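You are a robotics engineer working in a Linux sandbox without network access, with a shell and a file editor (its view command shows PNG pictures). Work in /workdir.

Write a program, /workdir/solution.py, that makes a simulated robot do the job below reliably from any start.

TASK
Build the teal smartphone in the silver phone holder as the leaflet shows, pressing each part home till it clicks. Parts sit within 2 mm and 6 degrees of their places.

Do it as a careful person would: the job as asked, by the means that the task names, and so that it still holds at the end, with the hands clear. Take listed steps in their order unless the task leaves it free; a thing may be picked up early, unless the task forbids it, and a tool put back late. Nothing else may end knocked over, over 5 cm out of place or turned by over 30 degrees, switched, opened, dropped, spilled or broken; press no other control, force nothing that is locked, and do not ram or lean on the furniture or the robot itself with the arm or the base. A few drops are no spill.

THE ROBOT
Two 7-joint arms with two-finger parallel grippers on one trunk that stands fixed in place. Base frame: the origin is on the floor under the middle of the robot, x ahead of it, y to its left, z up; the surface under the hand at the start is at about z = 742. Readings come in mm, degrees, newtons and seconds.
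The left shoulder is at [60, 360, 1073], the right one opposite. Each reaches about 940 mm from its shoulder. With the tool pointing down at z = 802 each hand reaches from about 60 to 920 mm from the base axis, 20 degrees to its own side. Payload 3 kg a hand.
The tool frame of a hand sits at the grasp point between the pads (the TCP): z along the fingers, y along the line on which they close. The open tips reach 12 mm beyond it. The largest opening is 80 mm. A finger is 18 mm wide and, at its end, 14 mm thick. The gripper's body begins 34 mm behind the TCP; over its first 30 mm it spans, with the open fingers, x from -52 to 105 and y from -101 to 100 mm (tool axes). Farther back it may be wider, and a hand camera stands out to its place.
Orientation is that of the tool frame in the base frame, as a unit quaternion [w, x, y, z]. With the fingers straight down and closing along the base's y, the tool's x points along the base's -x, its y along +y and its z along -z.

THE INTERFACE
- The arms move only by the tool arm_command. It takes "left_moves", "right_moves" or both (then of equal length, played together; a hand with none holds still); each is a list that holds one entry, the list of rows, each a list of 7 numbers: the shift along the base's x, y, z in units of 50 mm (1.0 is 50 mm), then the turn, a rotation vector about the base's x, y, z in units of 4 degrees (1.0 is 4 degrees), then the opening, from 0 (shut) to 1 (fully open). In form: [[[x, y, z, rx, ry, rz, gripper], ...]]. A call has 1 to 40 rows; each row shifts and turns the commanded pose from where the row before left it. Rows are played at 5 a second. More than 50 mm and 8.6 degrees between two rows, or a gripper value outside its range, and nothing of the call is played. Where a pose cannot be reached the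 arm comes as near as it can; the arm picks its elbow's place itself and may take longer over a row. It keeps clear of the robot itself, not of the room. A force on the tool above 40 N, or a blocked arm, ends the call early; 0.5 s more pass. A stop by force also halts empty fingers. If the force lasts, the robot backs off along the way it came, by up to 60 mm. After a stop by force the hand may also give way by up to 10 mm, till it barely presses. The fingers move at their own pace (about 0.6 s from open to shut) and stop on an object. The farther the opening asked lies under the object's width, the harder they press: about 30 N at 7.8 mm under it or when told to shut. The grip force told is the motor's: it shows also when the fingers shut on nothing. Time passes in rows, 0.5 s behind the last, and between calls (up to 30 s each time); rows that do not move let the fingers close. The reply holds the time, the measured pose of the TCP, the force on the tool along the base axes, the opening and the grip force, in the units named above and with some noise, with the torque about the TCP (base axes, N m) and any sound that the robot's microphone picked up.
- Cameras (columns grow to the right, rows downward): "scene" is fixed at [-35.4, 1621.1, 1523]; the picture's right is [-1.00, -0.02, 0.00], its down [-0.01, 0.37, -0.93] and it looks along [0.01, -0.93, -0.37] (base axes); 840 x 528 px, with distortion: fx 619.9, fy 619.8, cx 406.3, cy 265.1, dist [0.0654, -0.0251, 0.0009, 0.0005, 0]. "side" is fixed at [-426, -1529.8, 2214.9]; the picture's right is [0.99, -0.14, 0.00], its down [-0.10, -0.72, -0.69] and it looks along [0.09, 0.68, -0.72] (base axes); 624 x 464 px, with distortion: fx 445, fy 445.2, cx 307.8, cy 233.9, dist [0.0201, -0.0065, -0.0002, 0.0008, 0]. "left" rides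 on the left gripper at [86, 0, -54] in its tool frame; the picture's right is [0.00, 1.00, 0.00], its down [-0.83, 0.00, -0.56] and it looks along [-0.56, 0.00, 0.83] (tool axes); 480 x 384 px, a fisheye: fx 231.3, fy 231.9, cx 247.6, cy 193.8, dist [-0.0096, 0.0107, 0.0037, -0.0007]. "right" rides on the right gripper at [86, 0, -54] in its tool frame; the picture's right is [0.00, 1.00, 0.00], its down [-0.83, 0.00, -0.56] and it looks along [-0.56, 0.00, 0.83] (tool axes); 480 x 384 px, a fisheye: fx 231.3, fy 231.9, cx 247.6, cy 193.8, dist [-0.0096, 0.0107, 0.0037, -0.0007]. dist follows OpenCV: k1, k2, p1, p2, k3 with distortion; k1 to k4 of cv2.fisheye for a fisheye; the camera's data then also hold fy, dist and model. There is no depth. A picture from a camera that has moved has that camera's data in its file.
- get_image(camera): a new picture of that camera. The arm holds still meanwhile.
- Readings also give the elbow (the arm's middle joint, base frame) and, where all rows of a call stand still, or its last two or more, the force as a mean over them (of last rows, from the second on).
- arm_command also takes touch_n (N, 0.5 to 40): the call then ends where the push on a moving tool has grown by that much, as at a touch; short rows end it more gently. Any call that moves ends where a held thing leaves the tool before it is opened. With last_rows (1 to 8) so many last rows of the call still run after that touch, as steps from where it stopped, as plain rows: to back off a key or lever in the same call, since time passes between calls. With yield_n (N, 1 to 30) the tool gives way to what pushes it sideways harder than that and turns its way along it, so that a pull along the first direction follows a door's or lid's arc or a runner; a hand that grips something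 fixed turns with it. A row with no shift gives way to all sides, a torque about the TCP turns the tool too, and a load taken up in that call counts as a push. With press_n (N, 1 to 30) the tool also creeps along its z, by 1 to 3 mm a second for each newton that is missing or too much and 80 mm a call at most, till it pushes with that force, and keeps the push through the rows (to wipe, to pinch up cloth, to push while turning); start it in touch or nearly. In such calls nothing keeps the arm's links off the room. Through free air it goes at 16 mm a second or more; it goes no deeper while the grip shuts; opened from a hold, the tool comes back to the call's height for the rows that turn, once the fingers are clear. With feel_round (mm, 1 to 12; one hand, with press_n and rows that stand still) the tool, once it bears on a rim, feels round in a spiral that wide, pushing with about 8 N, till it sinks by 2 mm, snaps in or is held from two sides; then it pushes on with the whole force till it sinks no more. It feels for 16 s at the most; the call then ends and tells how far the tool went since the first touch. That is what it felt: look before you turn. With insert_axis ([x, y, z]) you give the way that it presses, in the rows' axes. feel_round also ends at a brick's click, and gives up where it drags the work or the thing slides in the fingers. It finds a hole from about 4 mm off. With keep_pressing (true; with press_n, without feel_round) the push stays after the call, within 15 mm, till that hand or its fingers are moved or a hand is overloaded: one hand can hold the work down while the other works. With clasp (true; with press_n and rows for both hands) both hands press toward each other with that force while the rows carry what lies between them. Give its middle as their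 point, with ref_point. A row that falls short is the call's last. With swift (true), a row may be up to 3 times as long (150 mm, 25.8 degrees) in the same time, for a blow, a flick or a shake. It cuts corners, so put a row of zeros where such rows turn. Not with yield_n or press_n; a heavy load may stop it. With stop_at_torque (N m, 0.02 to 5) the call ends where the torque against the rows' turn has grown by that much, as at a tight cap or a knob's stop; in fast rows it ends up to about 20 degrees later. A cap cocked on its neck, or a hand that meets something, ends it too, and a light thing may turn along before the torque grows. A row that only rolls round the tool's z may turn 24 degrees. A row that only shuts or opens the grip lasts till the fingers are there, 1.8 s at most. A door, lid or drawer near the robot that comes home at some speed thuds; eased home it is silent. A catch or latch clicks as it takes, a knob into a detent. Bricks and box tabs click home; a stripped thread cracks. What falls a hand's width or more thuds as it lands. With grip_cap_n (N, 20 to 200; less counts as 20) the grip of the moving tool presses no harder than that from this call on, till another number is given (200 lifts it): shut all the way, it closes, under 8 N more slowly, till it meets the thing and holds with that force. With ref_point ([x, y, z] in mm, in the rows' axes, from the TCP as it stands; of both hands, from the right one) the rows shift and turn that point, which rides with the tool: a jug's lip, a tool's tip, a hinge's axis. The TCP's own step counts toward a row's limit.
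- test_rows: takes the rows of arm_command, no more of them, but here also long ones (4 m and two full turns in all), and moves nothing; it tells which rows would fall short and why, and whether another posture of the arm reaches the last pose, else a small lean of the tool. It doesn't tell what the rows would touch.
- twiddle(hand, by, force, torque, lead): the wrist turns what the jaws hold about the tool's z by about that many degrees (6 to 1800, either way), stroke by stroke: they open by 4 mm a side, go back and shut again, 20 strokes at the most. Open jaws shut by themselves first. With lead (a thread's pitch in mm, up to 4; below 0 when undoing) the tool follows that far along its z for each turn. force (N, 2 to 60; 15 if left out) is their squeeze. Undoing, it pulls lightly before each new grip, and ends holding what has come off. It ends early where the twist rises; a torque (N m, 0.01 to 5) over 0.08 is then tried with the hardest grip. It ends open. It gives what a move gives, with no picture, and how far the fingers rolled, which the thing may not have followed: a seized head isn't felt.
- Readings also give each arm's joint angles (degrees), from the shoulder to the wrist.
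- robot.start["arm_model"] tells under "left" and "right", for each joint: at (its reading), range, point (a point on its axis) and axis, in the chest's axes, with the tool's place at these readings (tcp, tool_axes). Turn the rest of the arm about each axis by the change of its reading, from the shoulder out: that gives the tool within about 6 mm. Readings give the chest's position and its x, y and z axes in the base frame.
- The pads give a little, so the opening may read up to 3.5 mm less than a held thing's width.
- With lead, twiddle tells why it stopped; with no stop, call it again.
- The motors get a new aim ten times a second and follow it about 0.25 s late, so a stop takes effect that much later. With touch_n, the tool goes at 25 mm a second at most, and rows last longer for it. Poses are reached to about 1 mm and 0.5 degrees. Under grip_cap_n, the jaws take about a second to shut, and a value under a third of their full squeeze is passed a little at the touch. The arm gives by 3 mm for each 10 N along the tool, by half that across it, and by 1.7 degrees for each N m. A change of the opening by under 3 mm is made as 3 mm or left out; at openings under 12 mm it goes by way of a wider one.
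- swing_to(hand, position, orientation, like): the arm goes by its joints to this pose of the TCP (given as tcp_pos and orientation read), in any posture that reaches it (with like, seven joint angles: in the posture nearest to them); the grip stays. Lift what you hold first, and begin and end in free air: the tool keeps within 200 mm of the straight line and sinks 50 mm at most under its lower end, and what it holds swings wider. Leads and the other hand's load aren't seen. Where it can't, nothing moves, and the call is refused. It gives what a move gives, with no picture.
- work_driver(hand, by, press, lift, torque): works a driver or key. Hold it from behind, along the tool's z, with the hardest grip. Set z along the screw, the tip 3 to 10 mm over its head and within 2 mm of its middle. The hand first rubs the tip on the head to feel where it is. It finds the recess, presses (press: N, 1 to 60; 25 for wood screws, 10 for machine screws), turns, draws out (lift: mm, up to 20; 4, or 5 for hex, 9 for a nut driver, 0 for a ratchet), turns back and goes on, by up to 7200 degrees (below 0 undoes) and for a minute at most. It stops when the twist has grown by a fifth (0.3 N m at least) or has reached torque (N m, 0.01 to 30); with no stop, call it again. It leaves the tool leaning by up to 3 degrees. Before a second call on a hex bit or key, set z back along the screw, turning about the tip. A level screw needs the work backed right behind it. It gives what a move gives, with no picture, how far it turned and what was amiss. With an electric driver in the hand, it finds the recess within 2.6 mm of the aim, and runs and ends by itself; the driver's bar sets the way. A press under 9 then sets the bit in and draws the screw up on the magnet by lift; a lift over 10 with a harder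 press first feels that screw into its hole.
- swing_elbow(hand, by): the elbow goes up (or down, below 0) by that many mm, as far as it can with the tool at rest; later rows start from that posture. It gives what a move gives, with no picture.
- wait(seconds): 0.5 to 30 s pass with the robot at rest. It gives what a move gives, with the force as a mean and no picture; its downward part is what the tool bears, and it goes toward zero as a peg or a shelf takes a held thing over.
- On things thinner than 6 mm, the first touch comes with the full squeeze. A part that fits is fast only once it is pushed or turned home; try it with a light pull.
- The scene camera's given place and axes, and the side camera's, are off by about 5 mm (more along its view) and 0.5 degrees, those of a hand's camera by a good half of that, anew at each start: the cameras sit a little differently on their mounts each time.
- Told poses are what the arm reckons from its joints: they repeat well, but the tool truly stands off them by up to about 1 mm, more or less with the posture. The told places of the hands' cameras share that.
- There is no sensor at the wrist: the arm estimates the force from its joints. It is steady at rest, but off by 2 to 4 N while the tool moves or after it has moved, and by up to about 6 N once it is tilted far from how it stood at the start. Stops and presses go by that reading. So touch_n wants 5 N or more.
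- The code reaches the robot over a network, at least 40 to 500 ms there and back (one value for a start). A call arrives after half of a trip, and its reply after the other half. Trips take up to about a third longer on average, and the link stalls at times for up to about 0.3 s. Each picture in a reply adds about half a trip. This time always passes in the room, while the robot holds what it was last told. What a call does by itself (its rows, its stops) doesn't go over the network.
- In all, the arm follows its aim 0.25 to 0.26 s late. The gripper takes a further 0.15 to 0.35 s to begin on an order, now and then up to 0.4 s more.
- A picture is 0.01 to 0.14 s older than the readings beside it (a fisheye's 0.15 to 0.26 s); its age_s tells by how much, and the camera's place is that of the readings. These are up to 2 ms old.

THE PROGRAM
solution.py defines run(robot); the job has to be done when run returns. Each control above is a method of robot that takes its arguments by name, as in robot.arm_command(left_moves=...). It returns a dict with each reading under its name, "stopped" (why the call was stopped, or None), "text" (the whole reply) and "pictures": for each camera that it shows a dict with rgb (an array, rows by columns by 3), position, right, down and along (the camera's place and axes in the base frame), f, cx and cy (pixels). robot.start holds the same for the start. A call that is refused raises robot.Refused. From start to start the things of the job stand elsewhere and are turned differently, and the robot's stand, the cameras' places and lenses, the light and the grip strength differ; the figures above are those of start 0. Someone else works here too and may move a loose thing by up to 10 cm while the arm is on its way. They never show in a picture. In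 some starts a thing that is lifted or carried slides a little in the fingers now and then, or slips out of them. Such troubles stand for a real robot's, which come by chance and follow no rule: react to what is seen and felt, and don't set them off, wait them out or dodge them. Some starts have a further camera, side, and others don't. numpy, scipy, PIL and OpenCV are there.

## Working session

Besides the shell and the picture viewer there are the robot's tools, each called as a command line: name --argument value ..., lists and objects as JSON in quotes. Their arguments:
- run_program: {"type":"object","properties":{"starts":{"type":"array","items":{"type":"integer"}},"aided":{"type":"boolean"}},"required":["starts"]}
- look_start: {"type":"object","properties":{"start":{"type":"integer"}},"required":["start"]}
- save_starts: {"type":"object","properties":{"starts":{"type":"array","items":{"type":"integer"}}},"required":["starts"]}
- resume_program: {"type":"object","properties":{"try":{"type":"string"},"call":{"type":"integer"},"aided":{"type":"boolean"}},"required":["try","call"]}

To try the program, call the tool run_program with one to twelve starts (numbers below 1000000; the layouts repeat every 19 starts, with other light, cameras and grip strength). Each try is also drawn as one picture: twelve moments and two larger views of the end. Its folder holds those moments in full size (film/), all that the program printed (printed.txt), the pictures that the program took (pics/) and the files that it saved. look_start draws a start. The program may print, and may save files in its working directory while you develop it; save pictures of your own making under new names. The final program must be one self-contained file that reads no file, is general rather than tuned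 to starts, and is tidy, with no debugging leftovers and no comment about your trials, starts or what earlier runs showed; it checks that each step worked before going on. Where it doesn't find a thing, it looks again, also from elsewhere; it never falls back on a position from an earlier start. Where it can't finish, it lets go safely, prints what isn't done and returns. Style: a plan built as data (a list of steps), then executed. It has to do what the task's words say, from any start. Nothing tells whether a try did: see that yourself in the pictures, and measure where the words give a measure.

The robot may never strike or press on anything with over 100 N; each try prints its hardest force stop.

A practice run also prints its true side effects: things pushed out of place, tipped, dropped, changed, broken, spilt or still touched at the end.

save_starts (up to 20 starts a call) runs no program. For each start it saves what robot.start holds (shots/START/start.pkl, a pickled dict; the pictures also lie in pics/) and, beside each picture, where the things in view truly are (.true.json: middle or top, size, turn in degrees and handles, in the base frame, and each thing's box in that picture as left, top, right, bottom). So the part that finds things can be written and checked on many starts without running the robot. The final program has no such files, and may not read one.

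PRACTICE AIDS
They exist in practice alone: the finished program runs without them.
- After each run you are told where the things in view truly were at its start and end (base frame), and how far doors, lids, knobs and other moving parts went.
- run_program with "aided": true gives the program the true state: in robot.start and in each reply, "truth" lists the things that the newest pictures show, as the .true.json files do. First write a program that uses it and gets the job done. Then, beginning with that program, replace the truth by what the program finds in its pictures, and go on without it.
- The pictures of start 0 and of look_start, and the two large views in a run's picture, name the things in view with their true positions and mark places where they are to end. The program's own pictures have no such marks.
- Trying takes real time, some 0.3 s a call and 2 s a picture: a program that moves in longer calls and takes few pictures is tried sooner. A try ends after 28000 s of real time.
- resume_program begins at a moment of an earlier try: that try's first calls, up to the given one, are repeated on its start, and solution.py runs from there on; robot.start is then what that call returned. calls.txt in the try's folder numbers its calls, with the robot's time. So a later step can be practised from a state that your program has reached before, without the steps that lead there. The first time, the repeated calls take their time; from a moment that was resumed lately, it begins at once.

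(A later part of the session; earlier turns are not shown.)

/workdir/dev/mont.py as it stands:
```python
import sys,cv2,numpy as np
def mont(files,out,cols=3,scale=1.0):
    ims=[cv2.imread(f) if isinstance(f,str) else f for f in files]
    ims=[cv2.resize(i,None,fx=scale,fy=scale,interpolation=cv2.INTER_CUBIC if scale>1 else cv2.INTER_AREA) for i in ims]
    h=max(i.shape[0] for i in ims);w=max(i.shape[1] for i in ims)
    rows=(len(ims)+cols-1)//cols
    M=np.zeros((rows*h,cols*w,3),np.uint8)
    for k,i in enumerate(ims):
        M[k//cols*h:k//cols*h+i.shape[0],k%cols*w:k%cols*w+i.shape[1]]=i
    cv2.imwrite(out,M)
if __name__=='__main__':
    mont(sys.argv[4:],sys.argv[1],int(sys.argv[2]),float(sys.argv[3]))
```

View /workdir/v/a.png

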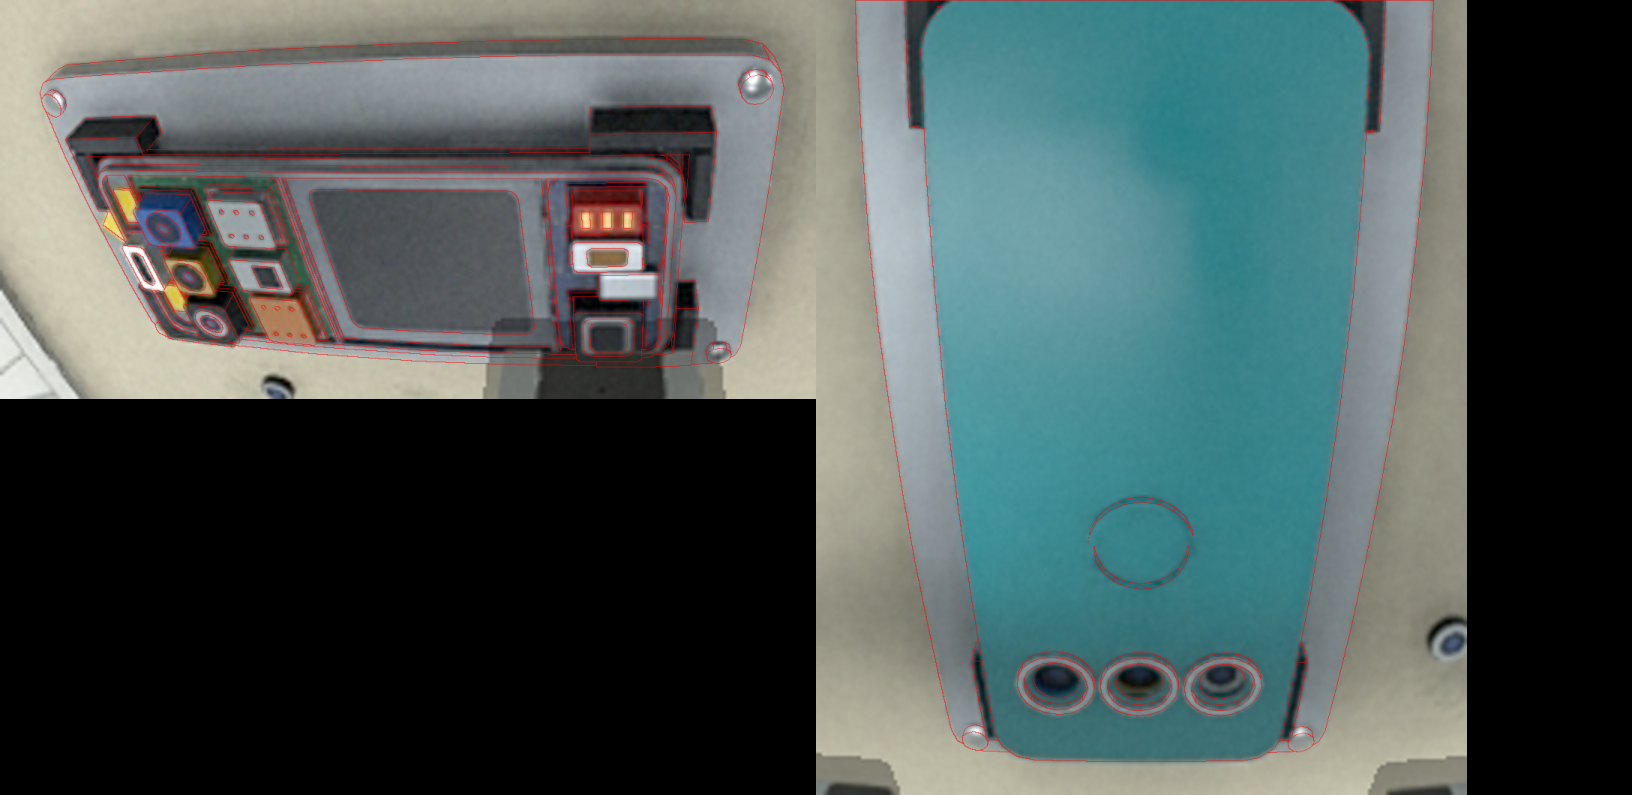

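```bash
cd /workdir && ls dev dev/src runs && wc -l dev/src/* && cat dev/src/a_head.py dev/src/b_geom.py
```

```text
dev:
ba.py
base.py
cal6.pkl
dims.pkl
dims.py
dims2.pkl
dims2.py
e1.py
e10.py
e11.py
e12.py
e13.py
e2.py
e3.py
e4.py
e5.py
e6.py
e7.py
e8.py
e9.py
geo.py
grid.py
lg.py
lib.py
lib0.py
mech.py
models0.py
mont.py
old
ov.py
src
t1.py
t2.py
t3.py
t4.py
truth.pkl

dev/src:
a_head.py
b_geom.py
c_parts.py
d_fit.py

runs:
002_start0
003_start0
004_start0
005_start0
006_start0
007_start0
008_start0
009_start0
010_start0
011_start0
012_start0
013_start14
013_start2
014_start0
   17 dev/src/a_head.py
  156 dev/src/b_geom.py
  158 dev/src/c_parts.py
  212 dev/src/d_fit.py
  543 total
"""Builds the teal smartphone in its holder, part by part, as the leaflet shows.

Every thing is described as a few coloured prisms. Its pose comes from drawing that
description into the hand cameras' pictures and fitting it to them. Each part is picked,
laid on its socket, checked there, and pressed with the fingertips till it is heard to snap.

Units are mm, degrees and newtons; poses are 4 x 4 matrices. A hand's pose has its origin
between the fingertips, z up the hand, y along the closing line and x away from its camera.
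"""
import itertools
from collections import Counter, namedtuple
from dataclasses import dataclass, field

import cv2
import numpy as np
from scipy.optimize import least_squares
from scipy.spatial.transform import Rotation


# ---------------------------------------------------------------- poses

def pose(x=0.0, y=0.0, z=0.0, yaw=0.0):
    c, s = np.cos(np.radians(yaw)), np.sin(np.radians(yaw))
    return np.array([[c, -s, 0, x], [s, c, 0, y], [0, 0, 1, z], [0, 0, 0, 1]], float)


def rigid(rotation, position=(0, 0, 0)):
    result = np.eye(4)
    result[:3, :3], result[:3, 3] = rotation, position
    return result


def turn(vector):
    return Rotation.from_rotvec(vector, degrees=True).as_matrix()


def nudged(frame, twist):
    """Shifts a frame and turns it about its own origin, both in its parent's axes."""
    return rigid(turn(twist[3:]) @ frame[:3, :3], frame[:3, 3] + twist[:3])


def twist_between(start, end):
    rotation = Rotation.from_matrix(end[:3, :3] @ start[:3, :3].T)
    return np.r_[end[:3, 3] - start[:3, 3], rotation.as_rotvec(degrees=True)]


def inverse(frame):
    return rigid(frame[:3, :3].T, -frame[:3, :3].T @ frame[:3, 3])


def apply(frame, points):
    return np.asarray(points, float) @ frame[:3, :3].T + frame[:3, 3]


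def yaw_of(frame):
    return np.degrees(np.arctan2(frame[1, 0] - frame[0, 1], frame[0, 0] + frame[1, 1]))


def tilt_of(frame):
    return np.degrees(np.arccos(np.clip(frame[2, 2], -1, 1)))


def levelled(frame, share=1.0):
    """The frame with that share of its tilt taken out."""
    return nudged(frame, share * twist_between(frame, pose(*frame[:3, 3], yaw_of(frame))))


def raised(frame, height):
    return pose(z=height) @ frame


def apart(one, other):
    """Distance of two frames, seen from above."""
    return float(np.hypot(*(one[:2, 3] - other[:2, 3])))


def wrapped(angle):
    return (angle + 180) % 360 - 180


def grid(xs, ys, zs):
    return np.array(list(itertools.product(xs, ys, zs)), float)


# ---------------------------------------------------------------- shapes

Prism = namedtuple("Prism", "colour outline bottom top hole")


def rect(width, length, x=0.0, y=0.0, radius=0.0):
    """A rectangle's outline, counter-clockwise, with rounded corners."""
    points = []
    for quarter, (sx, sy) in enumerate([(1, 1), (-1, 1), (-1, -1), (1, -1)]):
        for angle in np.radians(90 * quarter + np.linspace(0, 90, min(4, int(radius + 1.5)))):
            points.append([x + sx * (width / 2 - radius) + radius * np.cos(angle),
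                           y + sy * (length / 2 - radius) + radius * np.sin(angle)])
    return np.array(points)


def disc(diameter, x=0.0, y=0.0):
    angles = np.linspace(0, 2 * np.pi, 20 if diameter > 7 else 12, endpoint=False)
    return np.c_[x + diameter / 2 * np.cos(angles), y + diameter / 2 * np.sin(angles)]


def solid(colour, outline, bottom, top, hole=None):
    return Prism(colour, np.asarray(outline, float), bottom, top, hole)


def mark(colour, outline, z, hole=None):
    return solid(colour, outline, z, z, hole)


def subdivided(outline, longest=18.0):
    """Adds points along long edges, which the fisheye bends."""
    ends = np.roll(outline, -1, axis=0)
    return np.concatenate([np.linspace(a, b, int(np.linalg.norm(b - a) / longest) + 1, endpoint=False)
                           for a, b in zip(outline, ends)])


def bounds(outline):
    """Middle and half size of the box round an outline."""
    low, high = outline.min(axis=0), outline.max(axis=0)
    return np.r_[low + high, high - low] / 2


class Shape:
    """Upright prisms, cut into layers that can be painted from the bottom up."""

    def __init__(self, prisms):
        levels = {p.top for p in prisms} | set(np.arange(2.0, 20.0, 2.0))
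        self.lids, lid_points, walls, self.wall_faces = [], [], [], []
        for prism in prisms:
            rings = [subdivided(prism.outline)] + ([] if prism.hole is None else [subdivided(prism.hole[::-1])])
            spans = []
            for ring in rings:
                first = sum(map(len, lid_points))
                spans.append(slice(first, first + len(ring)))
                lid_points.append(np.c_[ring, np.full(len(ring), prism.top)])
            self.lids.append((prism.top, prism.colour, spans))
            cuts = sorted({prism.bottom} | {z for z in levels if prism.bottom < z <= prism.top})
            for ring, (low, high) in itertools.product(rings, zip(cuts, cuts[1:])):
                for a, b in zip(ring, np.roll(ring, -1, axis=0)):
                    facing = round(np.arctan2(a[0] - b[0], b[1] - a[1]) / (np.pi / 2))
                    walls.append([[*a, low], [*b, low], [*b, high], [*a, high]])
                    self.wall_faces.append(((low + high) / 2, prism.colour, facing))
        self.lid_points, self.walls = np.concatenate(lid_points), np.array(walls)
        self.points = np.concatenate([self.lid_points, self.walls[:, 0]])
        self.height = self.points[:, 2].max()
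        self.radius = np.linalg.norm(self.points[:, :2], axis=1).max()
        self.blocks = np.array([[*bounds(p.outline), p.top, *([0, 0] if p.hole is None else bounds(p.hole)[2:])]
                                for p in prisms if p.top > p.bottom])

    def strokes(self, project, eye, size):
        """The faces turned to the eye that fall on a canvas: height, order, colour, facing and pixels."""
        along, sight = self.walls[:, 1] - self.walls[:, 0], eye - self.walls[:, :2].mean(axis=1)
        front = np.flatnonzero(along[:, 1] * sight[:, 0] > along[:, 0] * sight[:, 1])
        quads, lids = project(self.walls[front]), project(self.lid_points)
        shown = ((quads.max(axis=1) > 0) & (quads.min(axis=1) < size)).all(axis=1)
        quads, lids = np.round(quads * 16).astype(np.int32), np.round(lids * 16).astype(np.int32)
        distance = np.linalg.norm(sight[:, :2], axis=1)
        for index, quad in zip(front[shown], quads[shown]):
            height, colour, facing = self.wall_faces[index]
            yield height, -distance[index], colour, facing, [quad]
        for order, (height, colour, spans) in enumerate(self.lids):
            yield height, order, colour, None, [lids[span] for span in spans]

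    def gaps(self, points):
        """How far points, in the shape's own axes, stay from it. Room above it counts double."""
        offset = np.abs(points[:, None, :2] - self.blocks[:, :2])
        outside = (offset - self.blocks[:, 2:4]).max(axis=2)
        in_hole = (self.blocks[:, 5:] - offset).min(axis=2)
        above = 2 * (points[:, None, 2] - self.blocks[:, 4])
        return np.maximum(np.maximum(outside, above), np.where(self.blocks[:, 5] > 0, in_hole, -np.inf)).min(axis=1)
```

```bash
cd /workdir && cat dev/src/c_parts.py
```

```text
# ---------------------------------------------------------------- the things of the job

COLOURS = dict(
    ground=(140, 135, 110), silver=(130, 135, 140), black=(30, 30, 32), rubber=(38, 40, 42), yellow=(190, 160, 20),
    screw=(170, 175, 180), frame=(95, 100, 108), rim=(105, 112, 120), glass=(20, 20, 22), foil=(52, 54, 56),
    copper=(150, 90, 50), gold=(190, 165, 40), green=(35, 85, 48), blue=(35, 55, 110), steel=(120, 125, 130),
    teal=(20, 115, 120), white=(175, 180, 178), plastic=(38, 38, 40), lens=(30, 45, 90), brass=(135, 105, 30),
    cobalt=(35, 70, 140), red=(150, 35, 25), amber=(130, 85, 20), text=(80, 82, 82), label=(80, 72, 36))
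SIDE_SHADE = 0.55
BOARD_TOP, RIM_TOP = 1.3, 2.55
PAD_TOP, FRAME_FLOOR, COVER_TOP = 14.0, 3.3, 10.0

# Where a part is gripped and pressed: middle, size, the lowest and highest point for the fingertips,
# and the hand's yaws that close on it (0 closes along the part's y).
Handle = namedtuple("Handle", "x y width length low top yaws")


@dataclass(eq=False)
class Part:
    name: str
    shape: Shape
    handle: Handle = None
    symmetry: int = 1

    @property
    def small(self):
        return self.shape.radius < 15

    def likes(self, frame):
        """All poses in which the part looks and fits as in this one."""
        return [frame @ pose(yaw=360 * k / self.symmetry) for k in range(self.symmetry)]


@dataclass(eq=False)
class Thing:
    """A part at a pose; for a small one also how well each kind of part explains its pictures."""
    part: Part
    pose: np.ndarray
    merits: dict = field(default_factory=dict)

    def points(self):
        return apply(self.pose, self.part.shape.points)

    def gaps(self, points):
        return self.part.shape.gaps(apply(inverse(self.pose), points))


def module(name, colour, width, length, height, *marks):
    """A small block with marks on its top."""
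    prisms = [solid(colour, rect(width, length, radius=0.8), 0, height)] + [mark(c, o, height) for c, o in marks]
    handle = Handle(0, 0, width, length, 1.3, height, (0, 90))
    return Part(name, Shape(prisms), handle, 4 if width == length else 2)


def button(name, colour, diameter, height, *marks):
    """A small round part with marks on its top."""
    prisms = [solid(colour, disc(diameter), 0, height)] + [mark(c, o, height) for c, o in marks]
    return Part(name, Shape(prisms), Handle(0, 0, diameter, diameter, 1.3, height, (0,)), 24)


def socket(colour, width, length, x, y):
    return solid(colour, rect(width + 2.5, length + 2.5, x, y), BOARD_TOP, RIM_TOP, rect(width + 0.95, length + 0.95, x, y))


def vents(spacing):
    return [("black", disc(1.1, x, y)) for x in (-spacing, spacing) for y in (-4, 0, 4)]


def holder_prisms():
    prisms = [solid("silver", rect(93.7, 179.2, radius=7.2), 1.3, 8.45), solid("rubber", rect(43.6, 111.2), 8.45, PAD_TOP),
              mark("yellow", [[-11, 76.8], [11, 76.8], [0, 87.7]], 8.45)]
    for sx, sy in itertools.product((-1, 1), repeat=2):
        prisms += [solid("black", rect(4.84, 23.84, sx * 32.86, sy * 63.18), 8.45, 17.8),
                   solid("black", rect(17, 4.84, sx * 21.94, sy * 72.68), 8.45, 17.8),
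                   solid("screw", disc(6.5, sx * 40.6, sy * 83.65), 8.45, 10.8)]
    return prisms


def frame_prisms():
    outline = rect(60, 140, radius=7.7)
    return [solid("glass", outline, 0, 1.7), solid("frame", outline, 1.7, FRAME_FLOOR),
            solid("rim", rect(56.25, 136.1, radius=5.7), FRAME_FLOOR, 5.6, rect(53.8, 133.7, radius=4.7)),
            *[solid("rim", rect(53.8, 0.7, 0, y), FRAME_FLOOR, 4.6) for y in (-42.4, 14.1, 57.85)],
            *[solid("rim", rect(0.7, 8.7, x, 62.5), FRAME_FLOOR, 4.6) for x in (-8.55, 8.55)],
            *[solid("gold", rect(10, 5.8, x, 62.4), FRAME_FLOOR, 3.9) for x in (-16, 16)],
            mark("foil", rect(44, 46, 0, -13.8, 2.5), FRAME_FLOOR), mark("copper", rect(30, 12, 0, 27.9, 1.5), FRAME_FLOOR)]


def cover_prisms():
    prisms = [solid("teal", rect(60, 140, radius=7.8), 0, COVER_TOP),
              solid("teal", disc(17.6, 0, 16), COVER_TOP, 11.65, disc(15.8, 0, 16))]
    for x in (-16, 0, 16):
        prisms += [solid("steel", disc(14.8, x, 46.7), COVER_TOP, 11.65, disc(12.5, x, 46.7)),
                   mark("plastic", disc(8.8, x, 46.7), COVER_TOP)]
    return prisms


HOLDER = Part("phone holder", Shape(holder_prisms()))
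REST = Part("board rest", Shape([solid("plastic", rect(270, 30), 0, 11), mark("black", rect(270, 16), 11)]), symmetry=2)
LEAFLET = Part("leaflet", Shape([solid("white", rect(310, 430, 155, 0), -6, 0)]))
FRAME = Part("phone frame", Shape(frame_prisms()), Handle(0, 0, 60, 140, 1.3, 3.3, (90, 270)))
COVER = Part("back cover", Shape(cover_prisms()), Handle(0, -4, 60, 130, 3, COVER_TOP, (90, 270)))
CHARGING_BOARD = Part("charging board", Shape([
    solid("blue", rect(52.5, 23.1, radius=4), 0, BOARD_TOP), socket("black", 17, 15, -14.45, 0),
    socket("black", 8, 14, 9.63, 0), socket("black", 7, 13, 20.1, 0),
    solid("silver", rect(7.5, 12.4, 0, -4.4), BOARD_TOP, 5.4)]), Handle(0, -4.4, 7.5, 12.4, 3.1, 5.4, (0, 90, 180, 270)))
MAIN_BOARD = Part("main board", Shape([
    solid("green", rect(52.8, 41.4, radius=2.5), 0, BOARD_TOP), socket("black", 13, 13, -16, 10.5),
    socket("black", 11, 11, 0, 10.5), socket("black", 11, 14, 16, 10.5), socket("steel", 16, 14, -15.6, -10.4),
    socket("steel", 13, 14, 16, -10.4), solid("silver", rect(10, 14, 0.5, -10), BOARD_TOP, 6),
    mark("rubber", rect(6.8, 5.9, 0.5, -11.9), 6)]), Handle(0.5, -10, 10, 14, 3.2, 6, (0, 90, 180, 270)))
BATTERY = Part("battery", Shape([
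    solid("plastic", rect(52, 54, radius=2), 0, 6), mark("yellow", rect(52, 9.7, 0, 22.15, 1), 6),
    mark("text", rect(8, 8, 0, -20), 6), mark("text", rect(33, 4.5, 0, 8.5), 6),
    mark("label", rect(29, 4, 0, -10.3), 6)]), Handle(0, 0, 52, 54, 1.8, 6, (90, 270)))
EARPIECE = module("earpiece", "white", 15, 7.4, 6, ("black", rect(10.75, 3.6, radius=1.2)))
RADIO_SHIELD = module("radio shield", "steel", 13, 14, 4.1, *vents(3.5))
PROCESSOR_SHIELD = module("processor shield", "copper", 16, 14, 4.1, *vents(5))
MAIN_CAMERA = module("main camera", "plastic", 13, 13, 6.8, ("steel", disc(9.6)), ("glass", disc(6.5)), ("lens", disc(3.2)))
WIDE_CAMERA = module("wide camera", "brass", 11, 11, 6.15, ("black", disc(9.3)), ("lens", disc(3)))
ZOOM_CAMERA = module("zoom camera", "cobalt", 11, 14, 6.75, ("black", disc(9.3)), ("lens", disc(3)))
LOUDSPEAKER = module("loudspeaker", "plastic", 17, 15, 6.05,
                     ("silver", rect(13.2, 11.2, radius=2.5)), ("plastic", rect(10.2, 8.2, radius=1.5)))
VIBRATION_UNIT = module("vibration unit", "steel", 8, 14, 4.9, ("amber", rect(5, 8, radius=0.8)))
HEADPHONE_PORT = module("headphone port", "red", 7, 13, 5.4, *[("gold", rect(4, 1.55, 0, y)) for y in (-4, 0, 4)])
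LENS_CAP = button("lens cap", "black", 12, 3.8, ("steel", disc(11.2)), ("glass", disc(7.6)), ("lens", disc(3.5)))
READER = button("fingerprint reader", "white", 15, 3.7, ("silver", disc(12)), ("white", disc(11)))


# ---------------------------------------------------------------- the plan

# A part goes to a place on its parent. With a brace, one fingertip holds the phone down at that
# point of the parent while the other presses: a press beyond the holder's pad would tip it.
Step = namedtuple("Step", "part parent place snaps brace", defaults=(True, None))


def build_plan():
    """The leaflet's panels in order. Within a panel, parts that need more finger room come first."""
    return [
        Step(FRAME, HOLDER, pose(0, 0, PAD_TOP), snaps=False),
        Step(CHARGING_BOARD, FRAME, pose(0, -54.65, FRAME_FLOOR)),
        Step(MAIN_BOARD, FRAME, pose(0, 36, FRAME_FLOOR)),
        Step(EARPIECE, FRAME, pose(0, 62.5, FRAME_FLOOR), brace=(0, 20)),
        Step(RADIO_SHIELD, MAIN_BOARD, pose(16, -10.4, BOARD_TOP)),
        Step(PROCESSOR_SHIELD, MAIN_BOARD, pose(-15.6, -10.4, BOARD_TOP)),
        Step(WIDE_CAMERA, MAIN_BOARD, pose(0, 10.5, BOARD_TOP)),
        Step(MAIN_CAMERA, MAIN_BOARD, pose(-16, 10.5, BOARD_TOP)),
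        Step(ZOOM_CAMERA, MAIN_BOARD, pose(16, 10.5, BOARD_TOP)),
        Step(LOUDSPEAKER, CHARGING_BOARD, pose(-14.45, 0, BOARD_TOP)),
        Step(VIBRATION_UNIT, CHARGING_BOARD, pose(9.63, 0, BOARD_TOP)),
        Step(HEADPHONE_PORT, CHARGING_BOARD, pose(20.1, 0, BOARD_TOP)),
        Step(BATTERY, FRAME, pose(0, -14.15, FRAME_FLOOR)),
        Step(COVER, FRAME, pose(0, 0, FRAME_FLOOR)),
        *[Step(LENS_CAP, COVER, pose(x, 46.7, COVER_TOP)) for x in (0, -16, 16)],
        Step(READER, COVER, pose(0, 16, COVER_TOP)),
    ]
```

```bash
cd /workdir && cat dev/src/d_fit.py dev/lib.py dev/t4.py
```

```text
# ---------------------------------------------------------------- fitting things to pictures

LENS_FIELD = 1.0
COLOUR_STIFFNESS = 0.3
NOISE_FACTOR = 20
OPPONENTS = np.array([[0.58, 0.58, 0.58], [1.8, -1.8, 0], [1.0, 1.0, -2.0]], np.float32).T

Match = namedtuple("Match", "normal pull score likeness")
Fit = namedtuple("Fit", "pose score likeness normal")


def finger_corners(opening):
    """The corners of each finger's tip and of its flaring root, in the hand's axes."""
    for side in (-1, 1):
        edges = side * (opening / 2 + np.array([0, 14, 7, 28]))
        yield grid((-9.5, 9.5), edges[:2], (0, 19))
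        yield np.r_[grid((-10, 10), edges[1:3], (15,)), grid((-11, 11), edges[2:], (33, 50))]


class View:
    """A hand camera's picture, with the poses of hand and camera and the pixels that show the room."""

    def __init__(self, picture, hand, mount, opening, tint=1.0):
        self.rgb = (picture["rgb"] * tint).astype(np.float32)
        self.focal = np.array([picture["f"], picture["fy"]])
        self.centre = np.array([picture["cx"], picture["cy"]])
        self.bend = np.r_[np.asarray(picture["dist"])[::-1], 1.0]
        self.hand, self.camera = hand, hand @ mount
        pixels = np.indices(self.rgb.shape[:2])[::-1].transpose(1, 2, 0)
        rays = self.rays(pixels) @ hand[:3, :3]
        in_field = np.linalg.norm((pixels - self.centre) / self.focal, axis=2) < LENS_FIELD
        self.clear = in_field & (rays[..., 0] < -2.05 * rays[..., 2])
        for corners in finger_corners(opening):
            self.hide(apply(hand, corners), 3)

    def project(self, points):
        local = (points - self.camera[:3, 3]) @ self.camera[:3, :3]
        off_axis = np.maximum(np.hypot(local[..., 0], local[..., 1]), 1e-9)
        angle = np.arctan2(off_axis, local[..., 2])
        scale = angle * np.polyval(self.bend, np.minimum(angle, 1.5) ** 2) / off_axis
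        return local[..., :2] * scale[..., None] * self.focal + self.centre

    def rays(self, pixels):
        flat = (pixels - self.centre) / self.focal
        angle = bent = np.maximum(np.hypot(flat[..., 0], flat[..., 1]), 1e-9)
        for _ in range(3):
            angle = bent / np.polyval(self.bend, angle ** 2)
        local = np.concatenate([flat * (np.sin(angle) / bent)[..., None], np.cos(angle)[..., None]], axis=-1)
        return local @ self.camera[:3, :3].T

    def on_plane(self, pixels, frame, z):
        """Where the pixels' rays meet the plane at height z of a frame."""
        rays, eye = self.rays(pixels), self.camera[:3, 3]
        reach = (z - (eye - frame[:3, 3]) @ frame[:3, 2]) / np.minimum(rays @ frame[:3, 2], -1e-3)
        return eye + rays * reach[..., None]

    def outline(self, points, margin):
        """Mask of the points' convex hull in the picture."""
        mask = np.zeros(self.rgb.shape[:2], np.uint8)
        hull = cv2.convexHull(np.round(self.project(points)).astype(np.int32))
        cv2.fillPoly(mask, [hull], 1)
        cv2.polylines(mask, [hull], True, 1, 2 * margin)
        return mask > 0

    def hide(self, points, margin):
        self.clear = self.clear & ~self.outline(points, margin)

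    def share_seen(self, points):
        pixels = np.clip(self.project(points).astype(int), -1, self.clear.shape[::-1]) + 1
        return float(np.pad(self.clear, 1)[pixels[:, 1], pixels[:, 0]].mean())


def paint(things, backdrop, size, project, eye):
    """A picture of face numbers, and each number's face: its colour, its facing and whether it is of the things."""
    strokes, faces = [], {("ground", None, False): 0}
    for thing in [*backdrop, *things]:
        shape, frame = thing.part.shape, thing.pose
        corners = project(apply(frame, shape.points[::3]))
        if (corners.max(axis=0) < -size / 2).any() or (corners.min(axis=0) > 1.5 * size).any():
            continue
        base = frame[2, 3] + (shape.points[:, :2] @ frame[2, :2]).max()
        quarters, own = round((yaw_of(frame) - yaw_of(things[0].pose)) / 90), thing in things
        for height, order, colour, facing, rings in shape.strokes(
                lambda points: project(apply(frame, points)), apply(inverse(frame), eye), size):
            face = colour, None if facing is None else (facing + quarters) % 4, own
            strokes.append((base + height, order, faces.setdefault(face, len(faces)), rings))
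    canvas = np.zeros(size[::-1], np.uint8)
    for _, _, number, rings in sorted(strokes, key=lambda stroke: stroke[:2]):
        cv2.fillPoly(canvas, rings, number, cv2.LINE_8, 4)
    return canvas, list(faces)


def usual_colours(faces):
    return np.array([np.multiply(COLOURS[colour], 1.0 if facing is None else SIDE_SHADE)
                     for colour, facing, _ in faces], np.float32)


def coverage(view, things, backdrop, around, margin):
    """The window round some points, the faces that show in it, and each face's share of each pixel."""
    pixels = view.project(around)
    low = np.maximum(np.floor(pixels.min(axis=0)).astype(int) - margin, 0)
    high = np.minimum(np.ceil(pixels.max(axis=0)).astype(int) + margin, view.clear.shape[::-1])
    width, height = high - low
    if min(width, height) < 2 * margin:
        return None
    fine = 3 if width * height > 10000 else 5
    canvas, faces = paint(things, backdrop, (high - low) * fine,
                          lambda points: (view.project(points) - low + 0.5) * fine - 0.5, view.camera[:3, 3])
    shown = np.bincount(canvas.ravel(), minlength=len(faces)) > 0
    cells = np.add.outer(np.arange(height * fine) // fine * width, np.arange(width * fine) // fine)
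    counts = np.bincount((cells * shown.sum() + (np.cumsum(shown) - 1)[canvas]).ravel(), minlength=width * height * shown.sum())
    shares = counts.reshape(height, width, -1).astype(np.float32) / fine ** 2
    return np.s_[low[1]:high[1], low[0]:high[0]], list(itertools.compress(faces, shown)), shares


def smoothed(stack, sigma):
    return cv2.GaussianBlur(stack, (2 * int(2.5 * sigma + 0.5) + 1,) * 2, sigma).reshape(stack.shape) if sigma else stack


def compare(view, things, backdrop=(), soften=0.0, focus=None):
    """How things agree with a picture, and which twist about the first of them would improve that.

    The pixels near their edges count, or all within the hull of the focus points. The score is the share
    of the picture's detail that is explained when each face may take any colour, so that the light matters
    little; the likeness is that share when each face has its usual colour.
    """
    reach = int(4 + 2 * soften)
    points = np.concatenate([thing.points() for thing in things])
    drawn = coverage(view, things, backdrop, points if focus is None else focus, reach + 2)
    if drawn is None:
        return None
    window, faces, shares = drawn
    own = np.array([face[2] for face in faces])
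    body = shares[..., own].sum(axis=2, keepdims=True)
    if focus is None:
        tones = shares @ (own * np.arange(1, len(faces) + 1)).astype(np.float32)
        flat = cv2.morphologyEx(tones, cv2.MORPH_GRADIENT, np.ones((2, 2))) < 0.2
        used = view.clear[window] & (cv2.distanceTransform(flat.astype(np.uint8), cv2.DIST_L2, 3) < reach)
    else:
        used = view.clear[window] & view.outline(focus, 1)[window]
    if used.sum() < 40 or not own.any():
        return None
    blur = float(np.hypot(0.8, soften))
    basis = smoothed(np.dstack([shares, smoothed(body, 3.0) * (1 - body)]), blur)
    weight, box = used.astype(np.float32)[..., None], (2 * reach + 1,) * 2
    spread = cv2.blur(weight, box)[used][:, None]

    def detail(stack):
        return stack[used] - cv2.blur(stack * weight, box).reshape(stack.shape)[used] / spread

    picture, pattern = detail(smoothed(view.rgb[window], soften)), detail(basis)
    usual = np.r_[usual_colours(faces), [np.multiply(COLOURS["ground"], -0.3)]].astype(np.float32)
    expected, seen = pattern @ usual @ OPPONENTS, picture @ OPPONENTS
    gain = float(np.clip((expected * seen).sum() / ((expected ** 2).sum() + 1), 0.45, 1.8))
    likeness = 1 - float(((seen - gain * expected) ** 2).sum() / ((seen ** 2).sum() + 1))
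    trust, ridge = np.ones((len(picture), 1), np.float32), COLOUR_STIFFNESS * np.eye(len(usual))
    for _ in range(2):
        weighted = pattern * trust
        gram = np.linalg.inv(weighted.T @ pattern + ridge)
        colours = (gram @ (weighted.T @ picture + COLOUR_STIFFNESS * gain * usual)).astype(np.float32)
        error = picture - pattern @ colours
        misfit = (error ** 2).mean(axis=1, keepdims=True)
        trust = 1 / (1 + misfit / (9 * np.median(misfit) + 4))
    score = 1 - float((error ** 2).sum() / ((picture ** 2).sum() + 1))

    model, frame = basis @ colours, things[0].pose
    moves = np.minimum(8 * smoothed(body, blur), 1)
    slopes = detail(moves * np.dstack([np.gradient(model, axis=1), np.gradient(model, axis=0)]))
    rows, columns = np.nonzero(used)
    depth = 0.7 * apply(inverse(frame), points)[:, 2].max()
    spots = view.on_plane(np.c_[columns + window[1].start, rows + window[0].start], frame, depth)
    here = view.project(spots)
    shifts = np.stack([view.project(spots + 0.1 * axis) - here for axis in np.eye(3)], axis=2) * 10
    turns = np.cross((spots - frame[:3, 3])[:, None], shifts) * np.radians(1)
    flow = np.concatenate([shifts, turns], axis=2).astype(np.float32)
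    change = -(slopes[:, :3, None] * flow[:, None, 0] + slopes[:, 3:, None] * flow[:, None, 1])
    absorbed = ((pattern * trust).T @ change.reshape(len(change), -1)).reshape(-1, 3, 6)
    trusted = (change * trust[..., None]).reshape(-1, 6)
    normal = trusted.T @ change.reshape(-1, 6) - sum(absorbed[:, c].T @ gram @ absorbed[:, c] for c in range(3))
    noise = NOISE_FACTOR * (float((trust * misfit).mean()) + 1) * (1 + soften) ** 2
    return Match(normal / noise, trusted.T @ error.ravel() / noise, score, likeness)


def carried(things, frame):
    """The things moved together, so that the first comes to the frame."""
    motion = frame @ inverse(things[0].pose)
    return [Thing(thing.part, motion @ thing.pose) for thing in things]


def fit(views, things, slack, backdrop=(), softens=(2.0, 1.0, 0.0), expected=None):
    """Refines the pose of things that move together, in all views at once.

    The slack tells how far each of the six freedoms may be from the expected pose, in that pose's axes.
    """
    frame = things[0].pose
    expected = frame if expected is None else expected
    axes = np.kron(np.eye(2), expected[:3, :3])
    prior = axes @ np.diag(1 / np.square(slack)) @ axes.T
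    for soften in softens:
        for _ in range(8):
            matches = [match for view in views if (match := compare(view, carried(things, frame), backdrop, soften))]
            if not matches:
                return Fit(things[0].pose, 0.0, 0.0, np.zeros((6, 6)))
            normal = sum(match.normal for match in matches)
            step = np.linalg.solve(normal + prior, sum(match.pull for match in matches) + prior @ twist_between(frame, expected))
            size = np.linalg.norm(step[:3]) + np.radians(np.linalg.norm(step[3:])) * things[0].part.shape.radius
            frame = nudged(frame, step * min(1.0, (1.5 + 1.5 * soften) / max(size, 1e-9)))
            if size < 0.07 + 0.15 * soften:
                break
    return Fit(frame, float(np.mean([m.score for m in matches])), float(np.mean([m.likeness for m in matches])), normal)
import os; os.environ['OMP_NUM_THREADS']='1'; os.environ['OPENBLAS_NUM_THREADS']='1'
import pickle,time,sys,glob
for f in sorted(glob.glob('/workdir/dev/src/*.py')): exec(compile(open(f).read(),f,'exec'))
cv2.setNumThreads(1)
from mont import mont
np.set_printoptions(suppress=True,linewidth=170)
def told(c):
    U,_,V=np.linalg.svd(np.array([c['right'],c['down'],c['along']]).T); return rigid(U@V,c['position'])
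def mkv(c,X=np.eye(4),tint=1.):
    H=rigid(c['tcp'][1]@np.diag([-1.,1,-1]),c['tcp'][0])@pose(z=-12.5)
    return View(c,H,inverse(H)@told(c)@X,c['w'],tint)
def overlay(v,things,z=4,margin=12,backdrop=()):
    px=v.project(np.concatenate([t.points() for t in things])); lo=np.maximum(px.min(0).astype(int)-margin,0); hi=np.minimum(px.max(0).astype(int)+margin,(480,384))
    im=v.rgb[lo[1]:hi[1],lo[0]:hi[0]].copy(); im[~v.clear[lo[1]:hi[1],lo[0]:hi[0]]]*=.6
    im=cv2.resize(im,None,fx=z,fy=z,interpolation=cv2.INTER_CUBIC); im=(np.clip(im/255,0,1)**.7*290).clip(0,255).astype(np.uint8)[:,:,::-1].copy()
    cv,_=paint(things,backdrop,np.array(im.shape[1::-1]),lambda p:(v.project(p)-lo+.5)*z-.5,v.camera[:3,3])
    e=(cv!=np.roll(cv,1,0))|(cv!=np.roll(cv,1,1)); im[e]=im[e]*.4+np.array([0,0,255])*.6
    return im
def show(T): return np.r_[T[:3,3],yaw_of(T),tilt_of(T)].round(2)
def label(im,s): cv2.putText(im,s,(3,14),0,.45,(0,255,255),1); return im
from lib import *
X=pickle.load(open('dims.pkl','rb'))[1]
L=pickle.load(open('../runs/012_start0/log.pkl','rb'))
H=Thing(HOLDER,pose(630.5,-79.3,742,-90)); built=[]
for s in build_plan()[:14]:
    par=next(t for t in [H]+built if t.part is s.parent); built.append(Thing(s.part,par.pose@s.place))
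ims=[]
for tag,n in(('tip6',4),('wide6',7),('port6',12),('bat7',13),('cov7',14)):
    c=next(c for c in L if c['tag']==tag); v=mkv(c,X[c['hand']]); t0=time.time()
    G=[H]+built[:n]; r=fit([v],G,(2,2,1,.3,.3,1),softens=(2,1)); G=carried(G,r.pose); t1=time.time()
    r1=fit([v],G[:1],(1,1,.5,.2,.2,.5),G[1:],(0,)); r2=fit([v],G[1:],(.5,.5,.3,.1,.1,.3),[Thing(HOLDER,r1.pose)],(0,)); t2=time.time()
    P=carried(G[1:],r2.pose); r3=fit([v],P[-1:],(1,1,.3,1,1,4),[Thing(HOLDER,r1.pose)]+P[:-1],(1,0)); t3=time.time()
    print(tag,show(r1.pose),show(inverse(r1.pose)@r2.pose),show(inverse(P[-1].pose)@r3.pose),np.round([r.score,r1.score,r2.score,r3.score,r3.likeness],2),np.round([t1-t0,t2-t1,t3-t2],2))
    if tag in('port6','cov7'): ims.append(overlay(v,[Thing(HOLDER,r1.pose)]+P,4))
mont(ims,'/workdir/v/a.png',2,.75)
```

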